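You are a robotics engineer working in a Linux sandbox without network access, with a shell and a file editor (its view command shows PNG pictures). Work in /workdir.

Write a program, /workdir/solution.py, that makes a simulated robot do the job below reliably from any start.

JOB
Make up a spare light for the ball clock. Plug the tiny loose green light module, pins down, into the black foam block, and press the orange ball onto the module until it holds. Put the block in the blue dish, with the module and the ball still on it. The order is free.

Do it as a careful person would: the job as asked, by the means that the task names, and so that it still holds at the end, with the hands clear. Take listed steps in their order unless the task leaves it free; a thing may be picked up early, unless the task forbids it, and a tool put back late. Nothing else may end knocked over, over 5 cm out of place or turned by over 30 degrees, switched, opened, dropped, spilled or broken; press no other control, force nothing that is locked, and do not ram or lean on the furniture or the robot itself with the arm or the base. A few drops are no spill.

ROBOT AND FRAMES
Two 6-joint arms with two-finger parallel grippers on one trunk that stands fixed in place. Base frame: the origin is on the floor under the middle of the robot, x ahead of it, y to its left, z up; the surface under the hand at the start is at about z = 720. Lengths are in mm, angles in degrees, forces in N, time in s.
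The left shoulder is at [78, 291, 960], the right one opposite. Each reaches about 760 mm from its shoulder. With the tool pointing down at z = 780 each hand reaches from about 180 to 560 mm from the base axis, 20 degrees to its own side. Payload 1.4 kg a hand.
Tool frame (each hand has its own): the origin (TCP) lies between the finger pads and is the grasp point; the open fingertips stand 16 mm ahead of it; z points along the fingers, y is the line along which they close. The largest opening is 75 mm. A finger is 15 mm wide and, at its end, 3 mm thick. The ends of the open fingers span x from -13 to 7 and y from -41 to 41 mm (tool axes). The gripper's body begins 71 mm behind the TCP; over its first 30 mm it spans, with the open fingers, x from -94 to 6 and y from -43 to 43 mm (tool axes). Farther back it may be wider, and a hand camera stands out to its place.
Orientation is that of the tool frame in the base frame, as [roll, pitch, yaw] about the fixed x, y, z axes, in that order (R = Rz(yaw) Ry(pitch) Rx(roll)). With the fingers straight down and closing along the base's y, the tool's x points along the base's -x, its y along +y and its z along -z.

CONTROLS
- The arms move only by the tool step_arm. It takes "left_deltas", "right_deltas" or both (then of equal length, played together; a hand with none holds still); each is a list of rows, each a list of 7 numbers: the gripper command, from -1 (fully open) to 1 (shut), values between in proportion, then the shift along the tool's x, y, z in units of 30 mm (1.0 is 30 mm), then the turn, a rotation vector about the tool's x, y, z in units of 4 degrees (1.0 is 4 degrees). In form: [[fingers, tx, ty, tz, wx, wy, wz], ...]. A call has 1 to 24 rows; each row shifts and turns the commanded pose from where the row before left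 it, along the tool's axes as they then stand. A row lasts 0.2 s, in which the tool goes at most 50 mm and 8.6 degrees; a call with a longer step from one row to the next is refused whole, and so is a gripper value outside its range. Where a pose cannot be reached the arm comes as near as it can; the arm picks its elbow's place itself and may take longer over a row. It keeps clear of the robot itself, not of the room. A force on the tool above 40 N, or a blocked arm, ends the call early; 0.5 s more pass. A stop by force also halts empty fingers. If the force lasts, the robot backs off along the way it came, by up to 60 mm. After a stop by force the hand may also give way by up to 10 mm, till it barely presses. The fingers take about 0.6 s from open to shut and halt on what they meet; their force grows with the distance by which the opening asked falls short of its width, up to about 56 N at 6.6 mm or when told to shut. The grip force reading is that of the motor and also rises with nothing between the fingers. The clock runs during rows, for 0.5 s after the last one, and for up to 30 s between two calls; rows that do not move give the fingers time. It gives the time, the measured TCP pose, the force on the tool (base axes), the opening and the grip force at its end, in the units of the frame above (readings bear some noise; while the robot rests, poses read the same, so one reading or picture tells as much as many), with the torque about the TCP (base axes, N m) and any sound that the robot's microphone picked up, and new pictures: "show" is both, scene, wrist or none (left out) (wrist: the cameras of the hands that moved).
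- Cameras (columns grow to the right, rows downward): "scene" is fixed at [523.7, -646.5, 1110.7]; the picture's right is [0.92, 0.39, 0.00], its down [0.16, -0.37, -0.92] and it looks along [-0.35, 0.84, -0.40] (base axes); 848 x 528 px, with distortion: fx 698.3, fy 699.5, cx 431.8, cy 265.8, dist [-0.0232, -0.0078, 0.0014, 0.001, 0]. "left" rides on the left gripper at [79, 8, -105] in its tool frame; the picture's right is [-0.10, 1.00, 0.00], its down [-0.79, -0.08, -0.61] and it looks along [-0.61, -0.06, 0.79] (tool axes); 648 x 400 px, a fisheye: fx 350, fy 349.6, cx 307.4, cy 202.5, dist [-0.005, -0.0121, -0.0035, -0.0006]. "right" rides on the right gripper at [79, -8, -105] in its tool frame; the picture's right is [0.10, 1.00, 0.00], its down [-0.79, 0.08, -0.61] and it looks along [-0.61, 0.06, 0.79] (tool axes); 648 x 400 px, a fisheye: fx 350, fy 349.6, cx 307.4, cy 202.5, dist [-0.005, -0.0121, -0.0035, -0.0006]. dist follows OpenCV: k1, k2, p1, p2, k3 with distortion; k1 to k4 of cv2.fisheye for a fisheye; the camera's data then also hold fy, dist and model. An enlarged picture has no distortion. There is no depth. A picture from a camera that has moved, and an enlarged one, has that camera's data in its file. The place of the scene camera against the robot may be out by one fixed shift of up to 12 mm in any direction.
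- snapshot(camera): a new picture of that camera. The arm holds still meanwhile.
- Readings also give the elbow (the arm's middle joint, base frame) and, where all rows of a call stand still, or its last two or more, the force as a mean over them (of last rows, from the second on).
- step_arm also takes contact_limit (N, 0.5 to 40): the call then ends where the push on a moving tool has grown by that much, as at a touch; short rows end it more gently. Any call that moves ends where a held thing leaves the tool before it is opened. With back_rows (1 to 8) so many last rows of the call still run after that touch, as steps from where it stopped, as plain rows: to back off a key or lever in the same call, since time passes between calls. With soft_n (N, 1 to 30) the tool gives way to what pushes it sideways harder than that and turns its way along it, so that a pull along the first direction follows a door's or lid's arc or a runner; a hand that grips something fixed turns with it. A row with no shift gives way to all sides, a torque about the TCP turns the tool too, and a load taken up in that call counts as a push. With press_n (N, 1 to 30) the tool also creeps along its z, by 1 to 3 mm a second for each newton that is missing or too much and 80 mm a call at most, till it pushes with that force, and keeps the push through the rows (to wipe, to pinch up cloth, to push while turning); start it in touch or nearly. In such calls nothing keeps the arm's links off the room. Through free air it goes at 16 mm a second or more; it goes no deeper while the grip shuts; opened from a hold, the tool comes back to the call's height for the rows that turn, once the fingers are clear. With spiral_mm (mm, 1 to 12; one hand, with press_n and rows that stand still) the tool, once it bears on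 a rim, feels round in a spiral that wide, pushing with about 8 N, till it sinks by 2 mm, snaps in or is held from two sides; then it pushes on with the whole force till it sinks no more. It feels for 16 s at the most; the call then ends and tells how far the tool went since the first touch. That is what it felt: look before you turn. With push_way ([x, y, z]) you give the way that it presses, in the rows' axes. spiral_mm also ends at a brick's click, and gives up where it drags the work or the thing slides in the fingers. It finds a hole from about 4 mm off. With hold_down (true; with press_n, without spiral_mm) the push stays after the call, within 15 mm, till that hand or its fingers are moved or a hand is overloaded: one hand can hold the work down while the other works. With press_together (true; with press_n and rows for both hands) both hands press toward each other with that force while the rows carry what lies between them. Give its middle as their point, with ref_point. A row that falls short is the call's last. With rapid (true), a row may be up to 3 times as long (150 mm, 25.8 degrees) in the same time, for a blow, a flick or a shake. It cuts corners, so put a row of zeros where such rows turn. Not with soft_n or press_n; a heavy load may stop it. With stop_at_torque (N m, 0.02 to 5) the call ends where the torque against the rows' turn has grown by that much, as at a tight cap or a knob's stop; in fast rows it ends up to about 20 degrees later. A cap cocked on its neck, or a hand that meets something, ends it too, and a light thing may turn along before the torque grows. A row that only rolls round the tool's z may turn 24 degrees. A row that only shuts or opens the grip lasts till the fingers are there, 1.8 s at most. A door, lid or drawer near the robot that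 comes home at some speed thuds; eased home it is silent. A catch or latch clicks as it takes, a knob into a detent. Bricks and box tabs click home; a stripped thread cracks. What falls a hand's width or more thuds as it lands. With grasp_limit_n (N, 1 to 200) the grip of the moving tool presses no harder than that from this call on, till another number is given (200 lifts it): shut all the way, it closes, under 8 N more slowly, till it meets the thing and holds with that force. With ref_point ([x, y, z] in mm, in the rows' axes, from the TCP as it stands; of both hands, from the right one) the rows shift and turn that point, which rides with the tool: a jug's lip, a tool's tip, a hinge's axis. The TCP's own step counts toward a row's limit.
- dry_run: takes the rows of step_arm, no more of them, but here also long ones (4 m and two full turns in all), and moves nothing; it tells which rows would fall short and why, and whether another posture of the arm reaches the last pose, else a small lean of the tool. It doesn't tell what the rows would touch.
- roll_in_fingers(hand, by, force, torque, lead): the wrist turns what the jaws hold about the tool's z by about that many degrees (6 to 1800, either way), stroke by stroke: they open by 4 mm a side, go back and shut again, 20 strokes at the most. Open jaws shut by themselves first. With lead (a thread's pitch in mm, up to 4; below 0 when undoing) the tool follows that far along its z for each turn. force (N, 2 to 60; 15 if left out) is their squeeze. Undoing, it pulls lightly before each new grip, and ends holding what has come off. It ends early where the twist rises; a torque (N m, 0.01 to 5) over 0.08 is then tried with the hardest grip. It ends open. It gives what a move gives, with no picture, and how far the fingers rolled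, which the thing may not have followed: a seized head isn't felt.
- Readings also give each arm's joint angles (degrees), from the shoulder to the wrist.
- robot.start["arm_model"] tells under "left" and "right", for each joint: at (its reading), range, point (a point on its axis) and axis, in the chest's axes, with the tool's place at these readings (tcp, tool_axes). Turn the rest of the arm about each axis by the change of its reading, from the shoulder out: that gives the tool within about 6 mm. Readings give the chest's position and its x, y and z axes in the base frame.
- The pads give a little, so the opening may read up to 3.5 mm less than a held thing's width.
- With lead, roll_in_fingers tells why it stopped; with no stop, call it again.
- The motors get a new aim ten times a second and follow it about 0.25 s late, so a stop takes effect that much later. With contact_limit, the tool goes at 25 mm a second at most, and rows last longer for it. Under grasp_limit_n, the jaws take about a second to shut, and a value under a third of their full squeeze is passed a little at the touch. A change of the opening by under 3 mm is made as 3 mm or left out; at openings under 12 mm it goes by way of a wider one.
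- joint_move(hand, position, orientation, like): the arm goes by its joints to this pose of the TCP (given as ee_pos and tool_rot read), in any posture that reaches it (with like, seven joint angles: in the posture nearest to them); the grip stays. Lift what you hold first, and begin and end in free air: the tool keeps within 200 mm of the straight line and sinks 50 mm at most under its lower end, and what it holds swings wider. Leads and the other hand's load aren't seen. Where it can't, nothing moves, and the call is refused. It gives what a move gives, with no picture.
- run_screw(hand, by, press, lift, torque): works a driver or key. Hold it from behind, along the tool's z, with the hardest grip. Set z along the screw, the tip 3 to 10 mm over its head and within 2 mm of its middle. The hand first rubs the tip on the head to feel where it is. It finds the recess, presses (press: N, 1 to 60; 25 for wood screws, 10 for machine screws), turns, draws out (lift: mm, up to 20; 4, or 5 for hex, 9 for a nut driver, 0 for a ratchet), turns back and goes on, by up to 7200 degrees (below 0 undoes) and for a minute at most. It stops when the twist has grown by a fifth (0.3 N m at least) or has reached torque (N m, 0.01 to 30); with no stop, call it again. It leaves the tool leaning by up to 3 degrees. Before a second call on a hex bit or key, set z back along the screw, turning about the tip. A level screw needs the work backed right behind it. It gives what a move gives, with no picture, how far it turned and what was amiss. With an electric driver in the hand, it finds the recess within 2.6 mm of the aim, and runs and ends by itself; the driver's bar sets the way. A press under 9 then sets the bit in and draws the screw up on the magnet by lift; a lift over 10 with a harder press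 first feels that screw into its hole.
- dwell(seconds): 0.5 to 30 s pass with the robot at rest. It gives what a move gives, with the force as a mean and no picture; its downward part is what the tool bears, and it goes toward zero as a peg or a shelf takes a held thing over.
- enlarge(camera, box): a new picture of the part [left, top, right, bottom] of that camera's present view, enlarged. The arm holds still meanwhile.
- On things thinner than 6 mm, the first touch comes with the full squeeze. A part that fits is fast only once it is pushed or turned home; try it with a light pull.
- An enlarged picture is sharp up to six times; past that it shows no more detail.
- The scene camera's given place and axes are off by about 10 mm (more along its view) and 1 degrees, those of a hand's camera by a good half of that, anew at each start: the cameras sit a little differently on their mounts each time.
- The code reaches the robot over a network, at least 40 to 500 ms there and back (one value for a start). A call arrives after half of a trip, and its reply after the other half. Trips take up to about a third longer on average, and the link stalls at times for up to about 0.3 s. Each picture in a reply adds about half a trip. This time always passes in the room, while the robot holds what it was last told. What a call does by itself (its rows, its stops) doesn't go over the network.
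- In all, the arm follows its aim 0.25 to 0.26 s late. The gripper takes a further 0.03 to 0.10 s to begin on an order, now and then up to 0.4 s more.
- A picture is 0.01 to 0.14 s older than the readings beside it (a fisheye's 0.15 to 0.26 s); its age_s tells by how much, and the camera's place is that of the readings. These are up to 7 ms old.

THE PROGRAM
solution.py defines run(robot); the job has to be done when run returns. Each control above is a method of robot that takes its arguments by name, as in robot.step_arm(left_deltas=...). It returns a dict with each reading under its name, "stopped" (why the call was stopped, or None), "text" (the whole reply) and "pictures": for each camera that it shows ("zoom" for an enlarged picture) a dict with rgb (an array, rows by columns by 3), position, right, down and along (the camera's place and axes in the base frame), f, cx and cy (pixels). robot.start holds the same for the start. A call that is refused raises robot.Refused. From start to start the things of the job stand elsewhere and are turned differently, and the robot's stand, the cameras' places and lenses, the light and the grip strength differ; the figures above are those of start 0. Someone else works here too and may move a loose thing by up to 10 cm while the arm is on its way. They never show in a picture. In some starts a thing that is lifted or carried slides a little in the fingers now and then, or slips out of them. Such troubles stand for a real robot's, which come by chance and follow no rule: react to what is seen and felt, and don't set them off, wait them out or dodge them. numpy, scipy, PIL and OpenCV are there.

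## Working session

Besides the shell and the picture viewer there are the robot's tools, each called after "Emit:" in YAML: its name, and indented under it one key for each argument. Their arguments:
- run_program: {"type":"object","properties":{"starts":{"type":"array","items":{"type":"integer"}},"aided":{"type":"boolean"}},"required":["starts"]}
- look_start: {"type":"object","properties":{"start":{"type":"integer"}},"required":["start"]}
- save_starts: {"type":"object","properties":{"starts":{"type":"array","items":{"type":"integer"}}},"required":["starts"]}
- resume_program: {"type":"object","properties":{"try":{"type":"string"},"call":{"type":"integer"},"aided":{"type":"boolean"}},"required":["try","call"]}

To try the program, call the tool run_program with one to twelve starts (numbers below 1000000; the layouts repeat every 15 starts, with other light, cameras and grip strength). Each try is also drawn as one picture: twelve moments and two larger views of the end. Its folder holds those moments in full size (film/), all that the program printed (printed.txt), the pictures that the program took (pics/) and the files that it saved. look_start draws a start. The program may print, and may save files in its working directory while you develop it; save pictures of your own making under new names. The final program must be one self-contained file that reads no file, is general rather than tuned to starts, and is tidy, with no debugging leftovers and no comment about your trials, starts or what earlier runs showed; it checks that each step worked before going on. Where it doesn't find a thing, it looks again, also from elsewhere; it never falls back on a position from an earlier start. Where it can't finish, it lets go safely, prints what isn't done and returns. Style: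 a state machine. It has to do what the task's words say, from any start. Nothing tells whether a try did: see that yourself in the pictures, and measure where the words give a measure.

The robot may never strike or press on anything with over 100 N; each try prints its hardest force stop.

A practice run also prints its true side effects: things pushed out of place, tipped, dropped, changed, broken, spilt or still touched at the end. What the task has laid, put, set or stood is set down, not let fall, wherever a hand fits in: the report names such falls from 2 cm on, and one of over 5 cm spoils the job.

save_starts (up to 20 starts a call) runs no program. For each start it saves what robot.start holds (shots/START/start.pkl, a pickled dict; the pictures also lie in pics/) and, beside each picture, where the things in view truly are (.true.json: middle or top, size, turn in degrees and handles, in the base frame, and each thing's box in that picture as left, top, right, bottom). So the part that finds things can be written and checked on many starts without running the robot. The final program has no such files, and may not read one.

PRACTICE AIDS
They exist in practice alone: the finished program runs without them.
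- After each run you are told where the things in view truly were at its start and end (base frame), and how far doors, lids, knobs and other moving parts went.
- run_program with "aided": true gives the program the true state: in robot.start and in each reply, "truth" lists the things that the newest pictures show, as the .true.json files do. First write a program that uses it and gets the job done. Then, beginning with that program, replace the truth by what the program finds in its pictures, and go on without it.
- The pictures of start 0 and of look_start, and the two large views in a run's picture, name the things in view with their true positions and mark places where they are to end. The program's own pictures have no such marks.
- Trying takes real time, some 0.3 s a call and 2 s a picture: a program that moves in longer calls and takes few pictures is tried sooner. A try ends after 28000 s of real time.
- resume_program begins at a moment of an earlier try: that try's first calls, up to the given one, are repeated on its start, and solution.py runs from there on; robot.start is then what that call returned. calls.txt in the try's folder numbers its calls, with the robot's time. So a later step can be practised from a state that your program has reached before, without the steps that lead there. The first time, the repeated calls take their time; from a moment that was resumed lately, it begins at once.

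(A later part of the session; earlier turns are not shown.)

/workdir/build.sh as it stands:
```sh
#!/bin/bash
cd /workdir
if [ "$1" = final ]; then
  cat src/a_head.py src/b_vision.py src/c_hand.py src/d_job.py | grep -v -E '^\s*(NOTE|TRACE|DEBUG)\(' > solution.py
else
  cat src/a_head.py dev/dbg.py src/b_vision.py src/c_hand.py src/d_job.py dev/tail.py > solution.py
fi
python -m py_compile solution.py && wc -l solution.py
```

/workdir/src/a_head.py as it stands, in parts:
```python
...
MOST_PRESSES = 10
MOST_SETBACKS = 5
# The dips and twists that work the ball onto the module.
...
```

```bash
cd /workdir && sed -n 380,800p src/d_job.py
```

```text
        if self.presses >= MOST_PRESSES:
            raise Setback(f"the {self.held.name} does not go home")
        return State.PRESS_PART

    def leave_part(self):
        self.stack.append(self.held)
        self.remember(FOAM, self.places[FOAM])
        self.set_down(self.over_seat(0))
        return State.SURVEY

    def pick_light(self):
        self.pick(BALL, self.places[DISH].at)
        self.hand.shut(20)
        return State.PUT_IN_DISH

    def put_in_dish(self):
        self.bring_to(DISH)
        dish = self.close_look(DISH, self.places[DISH])
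        if dish is None:
            raise Setback("the dish is no longer under the hand")
        self.places[DISH] = dish
        self.set_down(self.carrying_to(self.ball_in_dish()))
        return State.CHECK

    def check(self):
        """The ball's place tells whether it still sits on the other parts, and they on the dish's floor."""
        self.remember(BALL, Pose(self.ball_in_dish()))
        for thing in DISH, BALL:
            if self.sight(thing) > 100:
                raise Setback(f"the {thing.name} cannot be made out")
        offset = self.places[BALL].at - self.ball_in_dish()
        NOTE("check", offset)
        if offset[2] < -6:
            self.stack.pop()
            raise Setback("the ball has come off")
        if length(offset[:2]) > 28 or offset[2] > 9:
            raise Setback("the block does not lie flat in the dish")
        self.hand.park(LOOKOUTS[0])
        return State.DONE

    def recover(self):
        """A part that is still in hand gets a second try before it is put back."""
        self.hand.stand(10)
        may_retry, self.may_retry = self.may_retry, False
        if may_retry and self.gripping() and self.held not in self.stack:
            return State.LEAVE_PART if self.lifts_foam() else State.BRING_PART
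        return State.PUT_BACK

    def put_back(self):
        """Set down what is still held where it came from, and get clear of the bench."""
        if self.gripping():
            self.carry(self.places[self.held].at)
            self.set_down(self.carrying_to(self.places[self.held].at))
        elif self.held or self.hand.pose.at[2] < BENCH_Z + 75:
            self.let_go()
        return State.SURVEY

    def give_up(self):
        with suppress(Setback, self.robot.Refused):
            self.put_back()
        with suppress(Setback, self.robot.Refused):
            if self.held:
                height = self.hand.pose(self.hold.at)[2] - self.places[self.held].at[2]
                self.set_down(self.hand.pose.moved(-height * UP))
        steps = ("the module is not plugged into the foam block", "the ball is not on the module", "the block is not in the dish")
        print("Not done: " + "; ".join(steps[len(self.stack) - 1:]) + ".")

    def run(self):
        state = State.SURVEY
        while state is not State.DONE:
            try:
                NOTE("STATE", state.name)
                state = getattr(self, state.name.lower())()
            except (Setback, self.robot.Refused) as trouble:
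                print(f"{state.name}: {trouble}")
                self.setbacks += 1
                if self.setbacks > MOST_SETBACKS:
                    return self.give_up()
                state = State.RECOVER
        print("The spare light stands in the dish.")


def run(robot):
    Job(robot).run()
```

```bash
cd /workdir && sed -i 's/^MOST_SETBACKS = 5/MOST_SETBACKS = 12/' src/a_head.py && ./build.sh && cat dev/sum.py
```

```text
1087 solution.py
import re,glob,sys
for d in sorted(sum([glob.glob('/workdir/runs/'+p) for p in sys.argv[1:]],[])):
    o=[]
    for l in open(d+'/trace.txt'):
        l=re.sub(r'\s+',' ',l).strip()
        if l.startswith('STATE'):
            s=l.split()[1]
            if s not in('SURVEY','PULL_PART','LEAVE_PART'): o.append(('\n  ' if s[:4] in('PICK','FETC') else '')+s.replace('_PART',''))
        elif l.startswith('slant'): o.append('s'+l[6:])
        elif l.startswith('gap'):
            v=[float(x) for x in l[5:-1].split()]
            if v[2]<5: o.append('(%.1f %.1f %.1f)'%tuple(v))
        elif l.startswith('pull'): o.append('pull'+(l.split()[-1] if 'None' in l else '%.0f'%float(l[6:-1].split()[2])))
        elif l.startswith('check'): o.append(l)
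        if 'heard' in l: o.append(re.search(r"'heard': '(.+?)'",l)[1].upper())
        if 'left the tool' in l: o.append('OUT')
    print(d.split('/')[-1],*o)
```

Emit:
run_program:
  starts: [100,101,102,103,104,105,106,107,108,109,110,111]

```text
start 100: the program ran to its end; ended at 568 s after 537 calls; force stops 0; side effects: none; picture: runs/041_start100/film.png
truly, at the start (base frame, mm): black foam block middle [523.0, 127.0, 724.0], turned -55.0 degrees; light module from the foam block middle [389.0, 146.0, 724.0], turned -15.0 degrees; blue dish middle [362.0, 25.0, 731.0], turned 68.0 degrees; ping pong ball middle [580.0, 10.0, 740.0], turned -90.0 degrees; tester contact slider middle [597.0, 328.0, 745.0], slid to -0.0 (shut 0.0, open 12.0); cell tester middle [615.0, 360.0, 733.0], turned -90.0 degrees; alkaline cell middle [568.0, 490.0, 729.0], turned -90.0 degrees
truly, at the end (base frame, mm): black foam block middle [363.0, 27.0, 726.0], turned -64.0 degrees; light module from the foam block middle [363.0, 27.0, 734.0], turned -64.0 degrees; blue dish middle [362.0, 25.0, 731.0], turned 68.0 degrees; ping pong ball middle [363.0, 27.0, 753.0], turned -92.0 degrees; tester contact slider middle [597.0, 328.0, 745.0], slid to -0.0 (shut 0.0, open 12.0); green carrier board middle [645.0, -305.0, 757.0], turned -86.0 degrees; alkaline cell middle [568.0, 490.0, 729.0], turned -90.0 degrees
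truly, parts that move: tester contact slider slides from 0 (shut) to 12 (open) mm: -0 at the start, -0 to -0 on the way, -0 at the end
PICK_PART: a pose is out of the right hand's reach
The spare light stands in the dish.

start 101: the program ran to its end; ended at 334 s after 406 calls; force stops 0; side effects: none; picture: runs/041_start101/film.png
truly, at the start (base frame, mm): black foam block middle [436.0, 113.0, 724.0], turned 2.0 degrees; light module from the foam block middle [337.0, 232.0, 724.0], turned -139.0 degrees; blue dish middle [374.0, -150.0, 731.0], turned 38.0 degrees; tester contact slider middle [497.0, 328.0, 745.0], slid to -0.0 (shut 0.0, open 12.0); ping pong ball middle [480.0, 10.0, 740.0], turned -90.0 degrees; cell tester middle [515.0, 360.0, 733.0], turned -90.0 degrees; alkaline cell middle [468.0, 490.0, 729.0], turned -90.0 degrees; alkaline cell middle [488.0, 490.0, 729.0], turned -90.0 degrees; rechargeable cell middle [508.0, 490.0, 729.0], turned -90.0 degrees; small cell tray middle [500.0, 490.0, 726.0], turned -90.0 degrees; green carrier board middle [545.0, -305.0, 757.0], turned -86.0 degrees; rechargeable cell middle [528.0, 490.0, 729.0], turned -90.0 degrees; sleeve offcut middle [622.0, -190.0, 757.0], turned -98.0 degrees; offcut tin middle [635.0, -195.0, 761.0], turned -84.0 degrees; sleeve offcut middle [635.0, -195.0, 757.0], turned -84.0 degrees
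truly, at the end (base frame, mm): black foam block middle [376.0, -152.0, 726.0], turned -28.0 degrees; light module from the foam block middle [376.0, -152.0, 734.0], turned 152.0 degrees; blue dish middle [374.0, -150.0, 731.0], turned 38.0 degrees; ping pong ball middle [376.0, -152.0, 753.0], turned -110.0 degrees; tester contact slider middle [497.0, 328.0, 745.0], slid to -0.0 (shut 0.0, open 12.0); cell tester middle [515.0, 360.0, 733.0], turned -90.0 degrees; green carrier board middle [545.0, -305.0, 757.0], turned -86.0 degrees; alkaline cell middle [468.0, 490.0, 729.0], turned -90.0 degrees; soldering iron cord middle [539.0, -536.0, 760.0]; soldering iron middle [640.0, -415.0, 787.0], turned 0.0 degrees; alkaline cell middle [488.0, 490.0, 729.0], turned -90.0 degrees; small cell tray middle [500.0, 490.0, 726.0], turned -90.0 degrees; rechargeable cell middle [508.0, 490.0, 729.0], turned -90.0 degrees
truly, parts that move: tester contact slider slides from 0 (shut) to 12 (open) mm: -0 at the start, -0 to -0 on the way, -0 at the end; second right parts cabinet drawer slides from 0 (shut) to 125 (open) mm: 0 at the start, 0 to 0 on the way, 0 at the end; bottom right parts cabinet drawer slides from 0 (shut) to 125 (open) mm: 0 at the start, 0 to 0 on the way, 0 at the end; third right parts cabinet drawer slides from 0 (shut) to 125 (open) mm: 0 at the start, 0 to 0 on the way, 0 at the end; bottom third parts cabinet drawer slides from 0 (shut) to 125 (open) mm: 0 at the start, 0 to 0 on the way, 0 at the end; third third parts cabinet drawer slides from 0 (shut) to 125 (open) mm: 0 at the start, 0 to 0 on the way, 0 at the end; second third parts cabinet drawer slides from 0 (shut) to 125 (open) mm: 0 at the start, 0 to 0 on the way, 0 at the end;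 bottom second parts cabinet drawer slides from 0 (shut) to 125 (open) mm: 0 at the start, 0 to 0 on the way, 0 at the end
BRING_PART: the foam block is not where it seemed to be
BRING_PART: the foam block is not where it seemed to be
The spare light stands in the dish.

start 102: the program ran to its end; ended at 307 s after 299 calls; force stops 0; side effects: none; picture: runs/041_start102/film.png
truly, at the start (base frame, mm): black foam block middle [483.0, -21.0, 724.0], turned -161.0 degrees; light module from the foam block middle [284.0, 19.0, 724.0], turned -122.0 degrees; blue dish middle [366.0, -249.0, 731.0], turned 3.0 degrees; ping pong ball middle [480.0, -90.0, 740.0], turned -90.0 degrees; green carrier board middle [545.0, -405.0, 757.0], turned -86.0 degrees; offcut tin middle [635.0, -295.0, 761.0], turned -84.0 degrees; alkaline cell middle [468.0, 390.0, 729.0], turned -90.0 degrees; alkaline cell middle [488.0, 390.0, 729.0], turned -90.0 degrees; sponge middle [500.0, 505.0, 736.0]; small cell tray middle [500.0, 390.0, 726.0], turned -90.0 degrees; rechargeable cell middle [508.0, 390.0, 729.0], turned -90.0 degrees; rechargeable cell middle [528.0, 390.0, 729.0], turned -90.0 degrees; red flat cell tub middle [480.0, 605.0, 745.0], turned -90.0 degrees; soldering iron middle [640.0, -515.0, 787.0], turned 0.0 degrees; brass wool pot middle [665.0, -435.0, 763.0], turned -90.0 degrees; tester contact slider middle [497.0, 228.0, 745.0], slid to -0.0 (shut 0.0, open 12.0)
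truly, at the end (base frame, mm): black foam block middle [366.0, -250.0, 726.0], turned 175.0 degrees; light module from the foam block middle [366.0, -250.0, 734.0], turned -5.0 degrees; blue dish middle [366.0, -249.0, 731.0], turned 3.0 degrees; ping pong ball middle [366.0, -250.0, 753.0], turned -107.0 degrees; alkaline cell middle [468.0, 390.0, 729.0], turned -90.0 degrees; alkaline cell middle [488.0, 390.0, 729.0], turned -90.0 degrees; tester contact slider middle [497.0, 228.0, 745.0], slid to -0.0 (shut 0.0, open 12.0); small cell tray middle [500.0, 390.0, 726.0], turned -90.0 degrees; rechargeable cell middle [508.0, 390.0, 729.0], turned -90.0 degrees; cell tester middle [515.0, 260.0, 733.0], turned -90.0 degrees; rechargeable cell middle [528.0, 390.0, 729.0], turned -90.0 degrees; sponge middle [500.0, 505.0, 736.0]; green carrier board middle [545.0, -405.0, 757.0], turned -86.0 degrees; offcut tin middle [635.0, -295.0, 761.0], turned -84.0 degrees; red flat cell tub middle [480.0, 605.0, 745.0], turned -90.0 degrees
truly, parts that move: tester contact slider slides from 0 (shut) to 12 (open) mm: -0 at the start, -0 to -0 on the way, -0 at the end
The spare light stands in the dish.

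start 103: the program ran to its end; ended at 302 s after 381 calls; force stops 0; side effects: none; picture: runs/041_start103/film.png
truly, at the start (base frame, mm): black foam block middle [449.0, -76.0, 724.0], turned 8.0 degrees; light module from the foam block middle [291.0, 83.0, 724.0], turned 115.0 degrees; blue dish middle [378.0, -211.0, 731.0], turned 33.0 degrees; tester contact slider middle [547.0, 279.0, 745.0], slid to -0.0 (shut 0.0, open 12.0); ping pong ball middle [530.0, -40.0, 740.0], turned -90.0 degrees; cell tester middle [565.0, 310.0, 733.0], turned -90.0 degrees; alkaline cell middle [518.0, 440.0, 729.0], turned -90.0 degrees; alkaline cell middle [538.0, 440.0, 729.0], turned -90.0 degrees; small cell tray middle [550.0, 440.0, 726.0], turned -90.0 degrees; rechargeable cell middle [558.0, 440.0, 729.0], turned -90.0 degrees; rechargeable cell middle [578.0, 440.0, 729.0], turned -90.0 degrees; green carrier board middle [595.0, -355.0, 757.0], turned -86.0 degrees
truly, at the end (base frame, mm): black foam block middle [378.0, -211.0, 726.0], turned -2.0 degrees; light module from the foam block middle [378.0, -211.0, 734.0], turned 177.0 degrees; blue dish middle [378.0, -211.0, 731.0], turned 33.0 degrees; ping pong ball middle [378.0, -211.0, 753.0], turned -100.0 degrees; alkaline cell middle [518.0, 440.0, 729.0], turned -90.0 degrees; tester contact slider middle [547.0, 279.0, 745.0], slid to -0.0 (shut 0.0, open 12.0); alkaline cell middle [538.0, 440.0, 729.0], turned -90.0 degrees; green carrier board middle [595.0, -355.0, 757.0], turned -86.0 degrees; cell tester middle [565.0, 310.0, 733.0], turned -90.0 degrees; small cell tray middle [550.0, 440.0, 726.0], turned -90.0 degrees; rechargeable cell middle [558.0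, 440.0, 729.0], turned -90.0 degrees; rechargeable cell middle [578.0, 440.0, 729.0], turned -90.0 degrees
truly, parts that move: tester contact slider slides from 0 (shut) to 12 (open) mm: -0 at the start, -0 to -0 on the way, -0 at the end
BRING_PART: stopped in row 8 (left hand): the held thing left the tool; the commanded pose is now the measured one
The spare light stands in the dish.

start 104: the program ran to its end; ended at 308 s after 461 calls; force stops 0; side effects: none; picture: runs/041_start104/film.png
truly, at the start (base frame, mm): black foam block middle [494.0, 175.0, 724.0], turned 75.0 degrees; light module from the foam block middle [367.0, 92.0, 724.0], turned -17.0 degrees; blue dish middle [332.0, -145.0, 731.0], turned -64.0 degrees; tester contact slider middle [597.0, 329.0, 745.0], slid to -0.0 (shut 0.0, open 12.0); ping pong ball middle [580.0, 10.0, 740.0], turned -90.0 degrees; cell tester middle [615.0, 360.0, 733.0], turned -90.0 degrees; alkaline cell middle [568.0, 490.0, 729.0], turned -90.0 degrees; alkaline cell middle [588.0, 490.0, 729.0], turned -90.0 degrees; small cell tray middle [600.0, 490.0, 726.0], turned -90.0 degrees; rechargeable cell middle [608.0, 490.0, 729.0], turned -90.0 degrees; rechargeable cell middle [628.0, 490.0, 729.0], turned -90.0 degrees; green carrier board middle [645.0, -305.0, 757.0], turned -86.0 degrees
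truly, at the end (base frame, mm): black foam block middle [330.0, -143.0, 726.0], turned 32.0 degrees; light module from the foam block middle [330.0, -143.0, 734.0], turned 32.0 degrees; blue dish middle [332.0, -145.0, 731.0], turned -64.0 degrees; ping pong ball middle [330.0, -143.0, 753.0], turned -120.0 degrees; tester contact slider middle [597.0, 329.0, 745.0], slid to -0.0 (shut 0.0, open 12.0); green carrier board middle [645.0, -305.0, 757.0], turned -86.0 degrees; alkaline cell middle [568.0, 490.0, 729.0], turned -90.0 degrees
truly, parts that move: tester contact slider slides from 0 (shut) to 12 (open) mm: -0 at the start, -0 to -0 on the way, -0 at the end
BRING_PART: the foam block is not where it seemed to be
BRING_PART: the foam block is not where it seemed to be
The spare light stands in the dish.

start 105: the program ran to its end; ended at 288 s after 271 calls; force stops 0; side effects: none; picture: runs/041_start105/film.png
truly, at the start (base frame, mm): black foam block middle [396.0, 63.0, 724.0], turned -21.0 degrees; light module from the foam block middle [271.0, 194.0, 724.0], turned 134.0 degrees; blue dish middle [351.0, -160.0, 731.0], turned -145.0 degrees; ping pong ball middle [480.0, -40.0, 740.0], turned -90.0 degrees; tester contact slider middle [497.0, 279.0, 745.0], slid to -0.0 (shut 0.0, open 12.0); cell tester middle [515.0, 310.0, 733.0], turned -90.0 degrees; green carrier board middle [545.0, -355.0, 757.0], turned -86.0 degrees; sleeve offcut middle [622.0, -240.0, 757.0], turned -98.0 degrees; offcut tin middle [635.0, -245.0, 761.0], turned -84.0 degrees; alkaline cell middle [468.0, 440.0, 729.0], turned -90.0 degrees; alkaline cell middle [488.0, 440.0, 729.0], turned -90.0 degrees; small cell tray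 middle [500.0, 440.0, 726.0], turned -90.0 degrees; rechargeable cell middle [508.0, 440.0, 729.0], turned -90.0 degrees
truly, at the end (base frame, mm): black foam block middle [351.0, -160.0, 726.0], turned -54.0 degrees; light module from the foam block middle [351.0, -160.0, 734.0], turned 126.0 degrees; blue dish middle [351.0, -160.0, 731.0], turned -145.0 degrees; ping pong ball middle [351.0, -160.0, 753.0], turned -96.0 degrees; tester contact slider middle [497.0, 279.0, 745.0], slid to -0.0 (shut 0.0, open 12.0); alkaline cell middle [468.0, 440.0, 729.0], turned -90.0 degrees; alkaline cell middle [488.0, 440.0, 729.0], turned -90.0 degrees; cell tester middle [515.0, 310.0, 733.0], turned -90.0 degrees; green carrier board middle [545.0, -355.0, 757.0], turned -86.0 degrees; small cell tray middle [500.0, 440.0, 726.0], turned -90.0 degrees; rechargeable cell middle [508.0, 440.0, 729.0], turned -90.0 degrees; rechargeable cell middle [528.0, 440.0, 729.0], turned -90.0 degrees; sleeve offcut middle [622.0, -240.0, 757.0], turned -98.0 degrees; offcut tin middle [635.0, -245.0, 761.0], turned -84.0 degrees; sponge middle [500.0, 555.0, 736.0]
truly, parts that move: tester contact slider slides from 0 (shut) to 12 (open) mm: -0 at the start, -0 to -0 on the way, -0 at the end
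The spare light stands in the dish.

start 106: the program ran to its end; ended at 218 s after 284 calls; force stops 0; side effects: none; picture: runs/041_start106/film.png
truly, at the start (base frame, mm): black foam block middle [475.0, 58.0, 724.0], turned -63.0 degrees; light module from the foam block middle [339.0, 164.0, 724.0], turned 78.0 degrees; blue dish middle [329.0, -182.0, 731.0], turned -127.0 degrees; tester contact slider middle [547.0, 279.0, 745.0], slid to -0.0 (shut 0.0, open 12.0); ping pong ball middle [530.0, -40.0, 740.0], turned -90.0 degrees; cell tester middle [565.0, 310.0, 733.0], turned -90.0 degrees; alkaline cell middle [518.0, 440.0, 729.0], turned -90.0 degrees; alkaline cell middle [538.0, 440.0, 729.0], turned -90.0 degrees; small cell tray middle [550.0, 440.0, 726.0], turned -90.0 degrees; rechargeable cell middle [558.0, 440.0, 729.0], turned -90.0 degrees; rechargeable cell middle [578.0, 440.0, 729.0], turned -90.0 degrees; green carrier board middle [595.0, -355.0, 757.0], turned -86.0 degrees; offcut tin middle [685.0, -245.0, 761.0], turned -84.0 degrees; sleeve offcut middle [685.0, -245.0, 757.0], turned -84.0 degrees
truly, at the end (base frame, mm): black foam block middle [327.0, -185.0, 726.0], turned -100.0 degrees; light module from the foam block middle [327.0, -185.0, 734.0], turned 80.0 degrees; blue dish middle [329.0, -182.0, 731.0], turned -127.0 degrees; ping pong ball middle [327.0, -185.0, 753.0], turned -95.0 degrees; alkaline cell middle [518.0, 440.0, 729.0], turned -90.0 degrees; tester contact slider middle [547.0, 279.0, 745.0], slid to -0.0 (shut 0.0, open 12.0); alkaline cell middle [538.0, 440.0, 729.0], turned -90.0 degrees; cell tester middle [565.0, 310.0, 733.0], turned -90.0 degrees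; green carrier board middle [595.0, -355.0, 757.0], turned -86.0 degrees; small cell tray middle [550.0, 440.0, 726.0], turned -90.0 degrees; rechargeable cell middle [558.0, 440.0, 729.0], turned -90.0 degrees; rechargeable cell middle [578.0, 440.0, 729.0], turned -90.0 degrees
truly, parts that move: tester contact slider slides from 0 (shut) to 12 (open) mm: -0 at the start, -0 to -0 on the way, -0 at the end
The spare light stands in the dish.

start 107: the program ran to its end; ended at 823 s after 971 calls; force stops 0; side effects: none; picture: runs/041_start107/film.png
truly, at the start (base frame, mm): black foam block middle [430.0, 14.0, 724.0], turned 63.0 degrees; light module from the foam block middle [372.0, 194.0, 724.0], turned 170.0 degrees; blue dish middle [243.0, -95.0, 731.0], turned 16.0 degrees; tester contact slider middle [497.0, 228.0, 745.0], slid to -0.0 (shut 0.0, open 12.0); ping pong ball middle [480.0, -90.0, 740.0], turned -90.0 degrees; cell tester middle [515.0, 260.0, 733.0], turned -90.0 degrees; alkaline cell middle [468.0, 390.0, 729.0], turned -90.0 degrees; alkaline cell middle [488.0, 390.0, 729.0], turned -90.0 degrees; small cell tray middle [500.0, 390.0, 726.0], turned -90.0 degrees; rechargeable cell middle [508.0, 390.0, 729.0], turned -90.0 degrees; rechargeable cell middle [528.0, 390.0, 729.0], turned -90.0 degrees; green carrier board middle [545.0, -405.0, 757.0], turned -86.0 degrees; offcut tin middle [635.0, -295.0, 761.0], turned -84.0 degrees; sleeve offcut middle [648.0, -300.0, 757.0], turned -70.0 degrees
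truly, at the end (base frame, mm): black foam block middle [296.0, 52.0, 724.0], turned 60.0 degrees; light module from the foam block middle [296.0, 52.0, 732.0], turned 60.0 degrees; blue dish middle [243.0, -95.0, 731.0], turned 16.0 degrees; ping pong ball middle [296.0, 52.0, 751.0], turned -57.0 degrees; tester contact slider middle [497.0, 228.0, 745.0], slid to -0.0 (shut 0.0, open 12.0); cell tester middle [515.0, 260.0, 733.0], turned -90.0 degrees; alkaline cell middle [468.0, 390.0, 729.0], turned -90.0 degrees; alkaline cell middle [488.0, 390.0, 729.0], turned -90.0 degrees; small cell tray middle [500.0, 390.0, 726.0], turned -90.0 degrees; rechargeable cell middle [508.0, 390.0, 729.0], turned -90.0 degrees; rechargeable cell middle [528.0, 390.0, 729.0], turned -90.0 degrees; sponge middle [500.0, 505.0, 736.0]; yellow jumper wire middle [701.0, -56.0, 749.0]; blue jumper wire middle [702.0, -59.0, 753.0]; white jumper wire middle [705.0, -63.0, 756.0]; red flat cell tub middle [480.0, 605.0, 745.0], turned -90.0 degrees
truly, parts that move: tester contact slider slides from 0 (shut) to 12 (open) mm: -0 at the start, -0 to -0 on the way, -0 at the end; third right parts cabinet drawer slides from 0 (shut) to 125 (open) mm: 0 at the start, 0 to 0 on the way, 0 at the end; second right parts cabinet drawer slides from 0 (shut) to 125 (open) mm: 0 at the start, 0 to 0 on the way, 0 at the end; bottom right parts cabinet drawer slides from 0 (shut) to 125 (open) mm: 0 at the start, 0 to 0 on the way, 0 at the end
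BRING_PART: stopped in row 6 (left hand): the held thing left the tool; the commanded pose is now the measured one
PUT_IN_DISH: a pose is out of the right hand's reach
PUT_IN_DISH: a pose is out of the right hand's reach
PUT_IN_DISH: a pose is out of the right hand's reach
PUT_IN_DISH: a pose is out of the right hand's reach
PUT_IN_DISH: a pose is out of the right hand's reach
PUT_IN_DISH: a pose is out of the right hand's reach
PUT_IN_DISH: a pose is out of the right hand's reach
PUT_IN_DISH: a pose is out of the right hand's reach
PUT_IN_DISH: a pose is out of the right hand's reach
PUT_IN_DISH: a pose is out of the right hand's reach
PUT_IN_DISH: a pose is out of the right hand's reach
PUT_IN_DISH: a pose is out of the right hand's reach
Not done: the block is not in the dish.

start 108: the program ran to its end; ended at 219 s after 273 calls; force stops 0; side effects: none; picture: runs/041_start108/film.png
truly, at the start (base frame, mm): black foam block middle [461.0, -111.0, 724.0], turned -136.0 degrees; light module from the foam block middle [327.0, 45.0, 724.0], turned 171.0 degrees; blue dish middle [245.0, -114.0, 731.0], turned -172.0 degrees; ping pong ball middle [530.0, -90.0, 740.0], turned -90.0 degrees; tester contact slider middle [547.0, 228.0, 745.0], slid to -0.0 (shut 0.0, open 12.0); cell tester middle [565.0, 260.0, 733.0], turned -90.0 degrees
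truly, at the end (base frame, mm): black foam block middle [244.0, -114.0, 726.0], turned -116.0 degrees; light module from the foam block middle [244.0, -114.0, 734.0], turned -116.0 degrees; blue dish middle [245.0, -114.0, 731.0], turned -172.0 degrees; ping pong ball middle [244.0, -114.0, 753.0], turned -67.0 degrees; alkaline cell middle [518.0, 390.0, 729.0], turned -90.0 degrees; alkaline cell middle [538.0, 390.0, 729.0], turned -90.0 degrees; tester contact slider middle [547.0, 228.0, 745.0], slid to -0.0 (shut 0.0, open 12.0); small cell tray middle [550.0, 390.0, 726.0], turned -90.0 degrees; rechargeable cell middle [558.0, 390.0, 729.0], turned -90.0 degrees; cell tester middle [565.0, 260.0, 733.0], turned -90.0 degrees; rechargeable cell middle [578.0, 390.0, 729.0], turned -90.0 degrees; sponge middle [550.0, 505.0, 736.0]; green carrier board middle [595.0, -405.0, 757.0], turned -86.0 degrees
truly, parts that move: tester contact slider slides from 0 (shut) to 12 (open) mm: -0 at the start, -0 to -0 on the way, -0 at the end
The spare light stands in the dish.

start 109: the program ran to its end; ended at 262 s after 280 calls; force stops 0; side effects: none; picture: runs/041_start109/film.png
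truly, at the start (base frame, mm): black foam block middle [473.0, 59.0, 724.0], turned 124.0 degrees; light module from the foam block middle [363.0, 260.0, 724.0], turned 121.0 degrees; blue dish middle [320.0, -106.0, 731.0], turned -98.0 degrees; ping pong ball middle [480.0, -40.0, 740.0], turned -90.0 degrees; tester contact slider middle [497.0, 279.0, 745.0], slid to -0.0 (shut 0.0, open 12.0); cell tester middle [515.0, 310.0, 733.0], turned -90.0 degrees; green carrier board middle [545.0, -355.0, 757.0], turned -86.0 degrees; alkaline cell middle [468.0, 440.0, 729.0], turned -90.0 degrees; offcut tin middle [635.0, -245.0, 761.0], turned -84.0 degrees; alkaline cell middle [488.0, 440.0, 729.0], turned -90.0 degrees; small cell tray middle [500.0, 440.0, 726.0], turned -90.0 degrees; rechargeable cell middle [508.0, 440.0, 729.0], turned -90.0 degrees; rechargeable cell middle [528.0, 440.0, 729.0], turned -90.0 degrees
truly, at the end (base frame, mm): black foam block middle [322.0, -108.0, 726.0], turned 98.0 degrees; light module from the foam block middle [322.0, -108.0, 734.0], turned 98.0 degrees; blue dish middle [320.0, -106.0, 731.0], turned -98.0 degrees; ping pong ball middle [322.0, -108.0, 753.0], turned -86.0 degrees; tester contact slider middle [497.0, 279.0, 745.0], slid to -0.0 (shut 0.0, open 12.0); alkaline cell middle [468.0, 440.0, 729.0], turned -90.0 degrees; alkaline cell middle [488.0, 440.0, 729.0], turned -90.0 degrees; cell tester middle [515.0, 310.0, 733.0], turned -90.0 degrees; small cell tray middle [500.0, 440.0, 726.0], turned -90.0 degrees; rechargeable cell middle [508.0, 440.0, 729.0], turned -90.0 degrees; green carrier board middle [545.0, -355.0, 757.0], turned -86.0 degrees; rechargeable cell middle [528.0, 440.0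, 729.0], turned -90.0 degrees; offcut tin middle [635.0, -245.0, 761.0], turned -84.0 degrees; sponge middle [500.0, 555.0, 736.0]
truly, parts that move: tester contact slider slides from 0 (shut) to 12 (open) mm: -0 at the start, -0 to -0 on the way, -0 at the end; third right parts cabinet drawer slides from 0 (shut) to 125 (open) mm: 0 at the start, 0 to 0 on the way, 0 at the end; bottom right parts cabinet drawer slides from 0 (shut) to 125 (open) mm: 0 at the start, 0 to 0 on the way, 0 at the end
The spare light stands in the dish.

start 110: the program ran to its end; ended at 206 s after 289 calls; force stops 0; side effects: none; picture: runs/041_start110/film.png
truly, at the start (base frame, mm): black foam block middle [508.0, 105.0, 724.0], turned 102.0 degrees; light module from the foam block middle [395.0, 76.0, 724.0], turned -48.0 degrees; blue dish middle [457.0, -146.0, 731.0], turned 121.0 degrees; tester contact slider middle [597.0, 279.0, 745.0], slid to -0.0 (shut 0.0, open 12.0); cell tester middle [615.0, 310.0, 733.0], turned -90.0 degrees; ping pong ball middle [580.0, -40.0, 740.0], turned -90.0 degrees; alkaline cell middle [568.0, 440.0, 729.0], turned -90.0 degrees; alkaline cell middle [588.0, 440.0, 729.0], turned -90.0 degrees; small cell tray middle [600.0, 440.0, 726.0], turned -90.0 degrees; rechargeable cell middle [608.0, 440.0, 729.0], turned -90.0 degrees; rechargeable cell middle [628.0, 440.0, 729.0], turned -90.0 degrees
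truly, at the end (base frame, mm): black foam block middle [457.0, -147.0, 726.0], turned 55.0 degrees; light module from the foam block middle [457.0, -147.0, 734.0], turned -125.0 degrees; blue dish middle [457.0, -146.0, 731.0], turned 121.0 degrees; ping pong ball middle [457.0, -147.0, 753.0], turned -96.0 degrees; alkaline cell middle [568.0, 440.0, 729.0], turned -90.0 degrees; tester contact slider middle [597.0, 279.0, 745.0], slid to -0.0 (shut 0.0, open 12.0); alkaline cell middle [588.0, 440.0, 729.0], turned -90.0 degrees
truly, parts that move: tester contact slider slides from 0 (shut) to 12 (open) mm: -0 at the start, -0 to -0 on the way, -0 at the end
The spare light stands in the dish.

start 111: the program ran to its end; ended at 239 s after 283 calls; force stops 0; side effects: none; picture: runs/041_start111/film.png
truly, at the start (base frame, mm): black foam block middle [473.0, 29.0, 724.0], turned -87.0 degrees; light module from the foam block middle [364.0, 250.0, 724.0], turned -90.0 degrees; blue dish middle [326.0, -244.0, 731.0], turned -180.0 degrees; tester contact slider middle [547.0, 279.0, 745.0], slid to -0.0 (shut 0.0, open 12.0); cell tester middle [565.0, 310.0, 733.0], turned -90.0 degrees; ping pong ball middle [530.0, -40.0, 740.0], turned -90.0 degrees; alkaline cell middle [518.0, 440.0, 729.0], turned -90.0 degrees; alkaline cell middle [538.0, 440.0, 729.0], turned -90.0 degrees; small cell tray middle [550.0, 440.0, 726.0], turned -90.0 degrees; rechargeable cell middle [558.0, 440.0, 729.0], turned -90.0 degrees; rechargeable cell middle [578.0, 440.0, 729.0], turned -90.0 degrees; green carrier board middle [595.0, -355.0, 757.0], turned -86.0 degrees; sleeve offcut middle [672.0, -240.0, 757.0], turned -98.0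 degrees
truly, at the end (base frame, mm): black foam block middle [326.0, -244.0, 726.0], turned -136.0 degrees; light module from the foam block middle [326.0, -244.0, 734.0], turned -136.0 degrees; blue dish middle [326.0, -244.0, 731.0], turned -180.0 degrees; ping pong ball middle [326.0, -244.0, 753.0], turned -107.0 degrees; alkaline cell middle [518.0, 440.0, 729.0], turned -90.0 degrees; tester contact slider middle [547.0, 279.0, 745.0], slid to -0.0 (shut 0.0, open 12.0); alkaline cell middle [538.0, 440.0, 729.0], turned -90.0 degrees; green carrier board middle [595.0, -355.0, 757.0], turned -86.0 degrees; cell tester middle [565.0, 310.0, 733.0], turned -90.0 degrees; small cell tray middle [550.0, 440.0, 726.0], turned -90.0 degrees; rechargeable cell middle [558.0, 440.0, 729.0], turned -90.0 degrees; rechargeable cell middle [578.0, 440.0, 729.0], turned -90.0 degrees; sleeve offcut middle [672.0, -240.0, 757.0], turned -98.0 degrees
truly, parts that move: tester contact slider slides from 0 (shut) to 12 (open) mm: -0 at the start, -0 to -0 on the way, -0 at the end
The spare light stands in the dish.
```

```bash
cd /workdir && python dev/sum.py '041_*' | cut -c1-400; grep -n -v TRUE runs/041_start107/trace.txt | awk '/PICK_LIGHT/{c++} c==1' | cut -c1-200 | head -70
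```

```text
041_start100 
  FETCH_FOAM s20 
  PICK s0 BRING PRESS (-1.1 0.3 -0.3) SNAP POP pull15 PRESS (0.4 -0.1 0.4) pull13 PRESS (0.0 -0.1 -0.3) SNAP POP pull14 PRESS (-1.0 0.0 -0.4) SNAP POP pull14 PRESS (-0.6 -1.0 -0.3) SNAP POP pull15 PRESS (0.7 -1.0 -0.3) SNAP POP pull13 PRESS (0.4 0.1 -0.3) SNAP POP pull14 PRESS (-0.8 -0.2 -0.2) pull-0 
  FETCH_FOAM s15 
  PICK s25 RECOVER PUT_BACK 
  FETCH_FOAM s0 
  PICK s30 BRING PRESS (-0.9 -0.3 1.5) SNAP (0.1 0.2 -0.2) pull-0 
  PICK_LIGHT s0 PUT_IN_DISH CHECK check [-1. 1.3 2.2]
041_start101 
  PICK s0 BRING PRESS (-0.3 -1.1 4.8) SNAP (-0.6 -0.1 0.2) pull0 
  PICK s10 BRING RECOVER pullNone BRING RECOVER PUT_BACK 
  PICK s10 BRING PRESS (-0.8 -0.2 1.4) SNAP (-0.1 0.1 -0.4) pull-0 
  PICK_LIGHT s20 PUT_IN_DISH CHECK check [ 1.7 -1.9 -0.6]
041_start102 
  FETCH_FOAM s15 
  PICK s0 BRING PRESS SNAP (-0.0 -0.0 -0.1) pull-0 
  PICK s5 BRING PRESS (-1.1 0.2 1.5) SNAP (-0.4 -0.2 -0.4) pull0 
  PICK_LIGHT s0 PUT_IN_DISH CHECK check [-0.7 -0.1 -0.6]
041_start103 
  FETCH_FOAM s0 
  PICK s0 BRING OUT RECOVER PUT_BACK 
  FETCH_FOAM s0 
  PICK s0 BRING PRESS SNAP (-1.0 0.3 0.5) pull-0 
  PICK s20 BRING PRESS (-2.3 0.3 1.5) pull15 PRESS (-2.0 0.1 1.6) SNAP (-1.4 -0.5 -0.9) pull-1 
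  PICK_LIGHT s0 PUT_IN_DISH CHECK check [-1. -0.6 -0.5]
041_start104 
  FETCH_FOAM s5 
  PICK s0 BRING PRESS (-2.3 1.8 -0.9) pull15 PRESS SNAP (-1.1 -0.5 -0.7) pull-1 
  PICK s30 BRING RECOVER pullNone BRING RECOVER PUT_BACK 
  PICK s30 BRING PRESS (-1.4 0.2 1.6) SNAP (-0.2 0.0 -0.4) pull-0 
  PICK_LIGHT s0 PUT_IN_DISH CHECK check [-3. 0.6 -0.8]
041_start105 
  PICK s0 BRING PRESS SNAP (-0.8 0.2 0.4) pull0 
  FETCH_FOAM s0 
  PICK s15 BRING PRESS (-1.4 -0.1 1.7) SNAP (-0.5 0.0 -0.1) pull0 
  PICK_LIGHT s0 PUT_IN_DISH CHECK check [-0.8 -0.9 -0.5]
041_start106 
  FETCH_FOAM s5 
  PICK s0 BRING PRESS SNAP (-1.3 -0.2 0.1) pull0 
  PICK s15 BRING PRESS (-2.7 0.4 4.1) pull14 PRESS (-1.0 0.5 1.5) SNAP (-0.1 0.3 -0.4) pull1 
  PICK_LIGHT s0 PUT_IN_DISH CHECK check [-2.5 -4.4 0.1]
041_start107 
  FETCH_FOAM s5 
  PICK s0 s0 BRING OUT RECOVER PUT_BACK 
  FETCH_FOAM s0 
  PICK s0 BRING PRESS SNAP (-1.5 -0.1 0.8) pull1 
  PICK s5 BRING PRESS (-0.9 0.1 1.8) SNAP (-0.4 -1.1 -0.1) pull0 
  PICK_LIGHT s0 PUT_IN_DISH RECOVER PUT_BACK 
  PICK_LIGHT s0 PUT_IN_DISH RECOVER PUT_BACK 
  PICK_LIGHT s0 PUT_IN_DISH RECOVER PUT_BACK 
  PICK_LIGHT s0 PUT_IN_DISH RECOVER PUT_BACK 
  PICK_LIGHT s0 PUT_IN_DISH RECOVER PUT_BACK 
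  PICK_LIGHT s0 PUT_IN_DISH RECOVER PUT_BACK 
  PICK_LIGHT s0 PUT_IN_DISH RECOVER PUT_BACK 
  PICK_LIGHT s0 PUT_IN_DISH RECOVER PUT_BACK 
  PICK_LIGHT s0 PUT_IN_DISH RECOVER PUT_BACK 
  PICK_LIGHT s0 PUT_IN_DISH RECOVER PUT_BACK 
  PICK_LIGHT s0 PUT_IN_DISH RECOVER PUT_BACK 
  PICK_LIGHT s0 PUT_IN_DISH
041_start108 
  FETCH_FOAM s0 
  PICK s0 BRING PRESS SNAP (-0.5 -0.4 -0.4) pull-0 
  PICK s15 BRING PRESS (-1.6 -0.6 2.0) SNAP (-0.9 -1.5 -0.2) pull0 
  PICK_LIGHT s0 PUT_IN_DISH CHECK check [-1.9 -0.5 0.6]
041_start109 
  FETCH_FOAM s10 s0 
  PICK s0 BRING PRESS SNAP (-0.1 0.1 -0.0) pull0 
  PICK s5 BRING PRESS (-1.3 0.2 1.7) SNAP (-0.3 -0.2 -0.2) pull1 
  PICK_LIGHT s0 PUT_IN_DISH CHECK check [ 2.5 -2.7 -0.2]
041_start110 
  FETCH_FOAM s10 
  PICK s0 s0 BRING PRESS SNAP (-1.8 -0.2 -0.3) pull0 
  PICK s25 BRING PRESS (-0.4 0.1 1.5) SNAP (0.0 -0.0 -0.2) pull0 
  PICK_LIGHT s0 PUT_IN_DISH CHECK check [-1.1 -1.1 -0.5]
041_start111 
  FETCH_FOAM s5 
  PICK s0 BRING PRESS SNAP (-0.6 0.8 -0.3) pull-0 
  PICK s20 BRING PRESS (-1.3 -0.2 2.0) SNAP (-0.2 0.0 -0.4) pull-0 
  PICK_LIGHT s0 PUT_IN_DISH CHECK check [-0.4 -0.3 -0.5]
253:STATE PICK_LIGHT
254: l t276.2 n6 at[216.9 329.6 950.7] lead[-1.9  0.4 -0.7] Fz1.4 w38.3 g0.1   
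255: l t277.1 n0 at[216.9 329.6 950.7] lead[-1.9  0.4 -0.7] Fz1.0 w38.3 g0.0   
256:slant 0
257: r t280.9 n13 at[313.7  57.6 848.8] lead[-1.9 -0.1 -3.1] Fz-0.3 w56.8 g0.0   
258:   fit46 ball sup 1.00 at [311.4  68.5 753.7] yaw -0.0 tilt 0.0
259: r t282.9 n3 at[312.5  66.9 809.8] lead[-2.8 -0.9 -7.1] Fz1.2 w56.8 g0.0   
260:   fit47 ball sup 1.00 at [311.   69.4 753.3] yaw 5.9 tilt 0.0
261: r t284.9 n3 at[312.4  66.9 809.7] lead[-2.7 -0.9 -7. ] Fz1.3 w56.8 g0.1   
262: r t286.7 n5 at[308.8  66.6 787.4] lead[-2.2 -1.4 -5.7] Fz1.3 w56.8 g0.1   
263:   fit48 ball sup 1.00 at [310.8  69.1 753.4] yaw -5.6 tilt 0.2
264: r t289.3 n6 at[308.   63.1 760. ] lead[ 0.2  0.1 -3.3] Fz1.9 w56.8 g0.0   
265: r t290.9 n4 at[309.7  68.6 765. ] lead[0.5 2.5 3.8] Fz-0.3 w56.8 g0.1   
266: r t292.1 n2 at[310.6  66.9 762.8] lead[0.4 0.5 3.3] Fz-1.5 w56.8 g0.1   
267: r t293.3 n2 at[307.8  66.3 761.2] lead[0.4 3.  5.6] Fz-0.6 w56.8 g0.2   
268: r t294.9 n4 at[309.6  65.5 757.4] lead[-1.4 -2.3 -5.7] Fz1.8 w56.8 g0.1   
269: r t297.9 n5 at[308.8  65.1 755.1] lead[-0.6 -1.9 -3.4] Fz1.4 w39.2 g7.5 {'grasp_limit_n': 7}  
270:   fit49 ball sup 1.00 at [311.1  68.7 753.6] yaw -124.7 tilt 179.6
271:hold [-4.3  0.2  1.5] [ 0. -0. -0.]
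272: r t300.0 n5 at[308.7  65.1 755. ] lead[-0.5 -1.9 -3.3] Fz0.8 w38.9 g15.9 {'grasp_limit_n': 20}  
273:STATE PUT_IN_DISH
274: r t302.6 n9 at[307.7  64.2 786.7] lead[2.6 3.2 9.8] Fz-1.9 w38.9 g16.5   
275:STATE RECOVER
276: r t305.5 n10 at[307.8  64.4 787. ] lead[2.5 3.  9.5] Fz-1.5 w38.9 g16.1   
277:STATE PUT_BACK
278: r t306.9 n3 at[310.2  68.5 775.5] lead[-1.7 -3.  -6.6] Fz1.7 w38.9 g16.0   
279: r t308.5 n4 at[308.9  64.6 763.2] lead[-1.  -2.7 -6. ] Fz0.6 w38.9 g16.4   
280: r t309.9 n3 at[306.7  65.  754.8] lead[-1.6 -2.1 -6.9] Fz3.0 w38.9 g15.9   
281: r t311.1 n2 at[308.2  64.2 754.5] lead[-0.6 -3.1 -9.6] Fz3.7 w38.9 g16.3   
282: r t312.6 n3 at[307.3  63.  750.9] lead[ 0.3 -1.9 -6. ] Fz2.1 w56.9 g0.0   
283: r t315.1 n8 at[307.8  62.9 816.9] lead[1.6 2.9 9.6] Fz-2.3 w56.9 g0.0   
284:STATE SURVEY
285: r t318.1 n11 at[ 377.7 -240.6  944.9] lead[2.3 0.6 5.1] Fz-2.7 w56.9 g0.1   
286: r t318.9 n0 at[ 377.9 -240.7  944.8] lead[2.1 0.7 5.2] Fz-1.6 w56.9 g0.0   
287: l t321.5 n9 at[376.9 242.4 949.5] lead[ 3.1 -2.4  0.5] Fz-1.1 w38.3 g0.2   
288: l t322.4 n0 at[378.  242.4 949.4] lead[ 2.  -2.4  0.6] Fz-2.1 w38.3 g0.1   
289:locate ball [(array([319.7,  57. ]), 1.0), (array([314.9,  59.2]), 0.98), (array([301.3,  58. ]), 0.98)]
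290:locate dish [(array([ 257.4, -107.2]), 1.0), (array([244.1, -95.9]), 1.0), (array([ 231.8, -100.8]), 1.0)]
```

```bash
cd /workdir && grep -n -v TRUE runs/041_start100/trace.txt | awk '/STATE BRING_PART/{c++} c==1' | cut -c1-170 | head -64
```

```text
62:STATE BRING_PART
63: l t100.0 n7 at[386.9 139.9 756.8] lead[ 4.4 -2.2  6.3] Fz-2.1 w19.2 g9.8   
64: l t102.4 n6 at[461.5 137.8 762.1] lead[-1.   2.  -3.6] Fz0.3 w19.2 g10.6   
65:   fit8 light module sup 1.00 at [461.7 137.7 748.7] yaw -12.7 tilt 0.7
66:hold [-0.1 -0.  13.4] [ -0.1 179.9  -0.1]
67:   fit9 foam block sup 1.00 at [447.7  96.3 728.7] yaw 116.5 tilt 0.3
68: l t106.9 n5 at[449.9  97.7 761.3] lead[-2.2 -1.4 -2.8] Fz1.2 w19.2 g10.2   
69: l t109.9 n9 at[446.7  97.3 761.2] lead[ 1. -1.  6.] Fz-2.1 w19.2 g10.1   
70: l t111.6 n2 at[447.7  96.1 758.8] lead[ 0.7 -1.8  5. ] Fz-1.8 w19.2 g10.0   
71:   fit10 light module sup 0.97 at [447.6  96.2 745.6] yaw -63.2 tilt 0.4
72:hold [ 0.1 -0.  13.2] [   0.1 -179.8    0. ]
73:   fit11 foam block sup 1.00 at [448.8  90.4 730.5] yaw 116.3 tilt 0.0
74:gap [-3.8  4.6 12. ]
75:STATE PRESS_PART
76: l t114.7 n4 at[447.4  92.1 752.8] lead[-0.9 -2.6 -3.7] Fz0.5 w19.2 g10.4   
77: l t116.3 n2 at[448.5  90.7 752.8] lead[-1.2 -1.2 -3.3] Fz0.3 w19.2 g10.4   
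78:   fit12 light module sup 0.99 at [448.4  90.8 739.7] yaw -63.9 tilt 0.2
79:hold [ 0.2  0.  13.1] [   0.  -179.8    0.1]
80:   fit13 foam block sup 1.00 at [447.7  90.8 730. ] yaw 116.3 tilt 0.0
81:gap [0.6 0.4 6.6]
82: l t119.4 n4 at[447.4  91.7 745.6] lead[-4.1  1.2 -7.3] Fz2.5 w19.2 g10.1   
83:   fit14 light module sup 0.99 at [447.3  91.8 732.5] yaw -63.8 tilt 0.2
84:hold [ 0.2  0.  13.1] [   0.  -179.9    0.1]
85:   fit15 foam block sup 1.00 at [448.1  91.  729.8] yaw 116.3 tilt 0.2
86:gap [-1.1  0.3 -0.3]
87: l t122.5 n4 at[446.7  91.4 744.1] lead[-14.6   6.2 -22.8] Fz8.3 w19.2 g10.6   {'heard': 'snap'}
88:STATE PULL_PART
89: l t125.7 n10 at[446.4  93.4 761.4] lead[ 3.1 -3.7  8.2] Fz-0.5 w19.2 g10.3   {'heard': 'pop'}
90:   fit16 light module sup 0.96 at [446.2  93.6 748.3] yaw -63.7 tilt 0.6
91:hold [ 0.2 -0.  13.1] [   0.1 -179.8    0.1]
92:   fit17 foam block sup 1.00 at [447.8  92.5 730.6] yaw 116.4 tilt 0.0
93:pull [-1.6  1.  14.6]
94:STATE PRESS_PART
95: l t129.0 n5 at[446.5  91.6 751. ] lead[-1.8 -0.  -3.6] Fz1.8 w19.2 g10.3   
96: l t131.1 n4 at[448.3  92.  753.3] lead[ 4.2 -1.5  6. ] Fz-1.5 w19.2 g10.7   
97:   fit18 light module sup 0.99 at [448.2  92.2 740.2] yaw -63.7 tilt 0.3
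98:hold [ 0.2 -0.  13.1] [   0.1 -179.8    0. ]
99:   fit19 foam block sup 1.00 at [447.7  92.4 730.4] yaw 116.3 tilt 0.0
100:gap [0.5 0.  6.7]
101: l t134.3 n5 at[448.1  91.7 746.4] lead[-4.3  3.  -7.6] Fz1.9 w19.2 g10.8   
102:   fit20 light module sup 0.99 at [448.   91.8 733.3] yaw -63.6 tilt 0.1
103:hold [ 0.2 -0.  13.1] [   0.  -179.8    0.1]
104:   fit21 foam block sup 1.00 at [447.7  92.1 729.8] yaw 116.4 tilt 0.2
105:gap [ 0.4 -0.1  0.4]
106: l t137.4 n4 at[446.8  91.2 744.3] lead[-15.4   6.9 -24.2] Fz7.3 w19.2 g10.6   
107:STATE PULL_PART
108: l t140.7 n10 at[446.1  92.5 760.1] lead[ 3.5 -3.   9.6] Fz-3.1 w19.2 g10.4   
109:   fit22 light module sup 0.96 at [445.9  92.6 747. ] yaw -63.6 tilt 0.5
110:hold [ 0.2 -0.  13.1] [   0.  -179.8    0.1]
111:   fit23 foam block sup 1.00 at [446.9  92.9 730.8] yaw 116.4 tilt 0.0
112:pull [-1.  -0.3 13.1]
113:STATE PRESS_PART
114: l t144.0 n5 at[448.2  90.5 754.7] lead[-3.8  2.7 -7.3] Fz1.9 w19.2 g9.8   
115: l t145.7 n2 at[448.9  92.2 754.5] lead[-3.4  3.6 -7.6] Fz1.0 w19.2 g10.6   
116:   fit24 light module sup 0.96 at [448.9  92.3 741.5] yaw -63.7 tilt 0.3
117:hold [ 0.2  0.  13. ] [  -0.  -179.8    0.2]
118:   fit25 foam block sup 1.00 at [447.4  93.6 729.9] yaw 116.4 tilt 0.0
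119:gap [ 2.  -0.5  8.5]
120: l t148.5 n3 at[447.2  93.1 745.5] lead[-3.8  3.1 -7.3] Fz0.8 w19.2 g10.4   
121:   fit26 light module sup 0.99 at [447.1  93.2 732.4] yaw -63.7 tilt 0.2
122:hold [ 0.2  0.  13.1] [  -0.  -179.8    0.2]
123:   fit27 foam block sup 1.00 at [447.2  93.3 729.6] yaw 116.4 tilt 0.2
124:gap [ 0.  -0.1 -0.3]
125: l t151.8 n4 at[445.8  92.4 743.8] lead[-16.6   7.6 -26.3] Fz9.5 w19.2 g10.3   {'heard': 'snap'}
```

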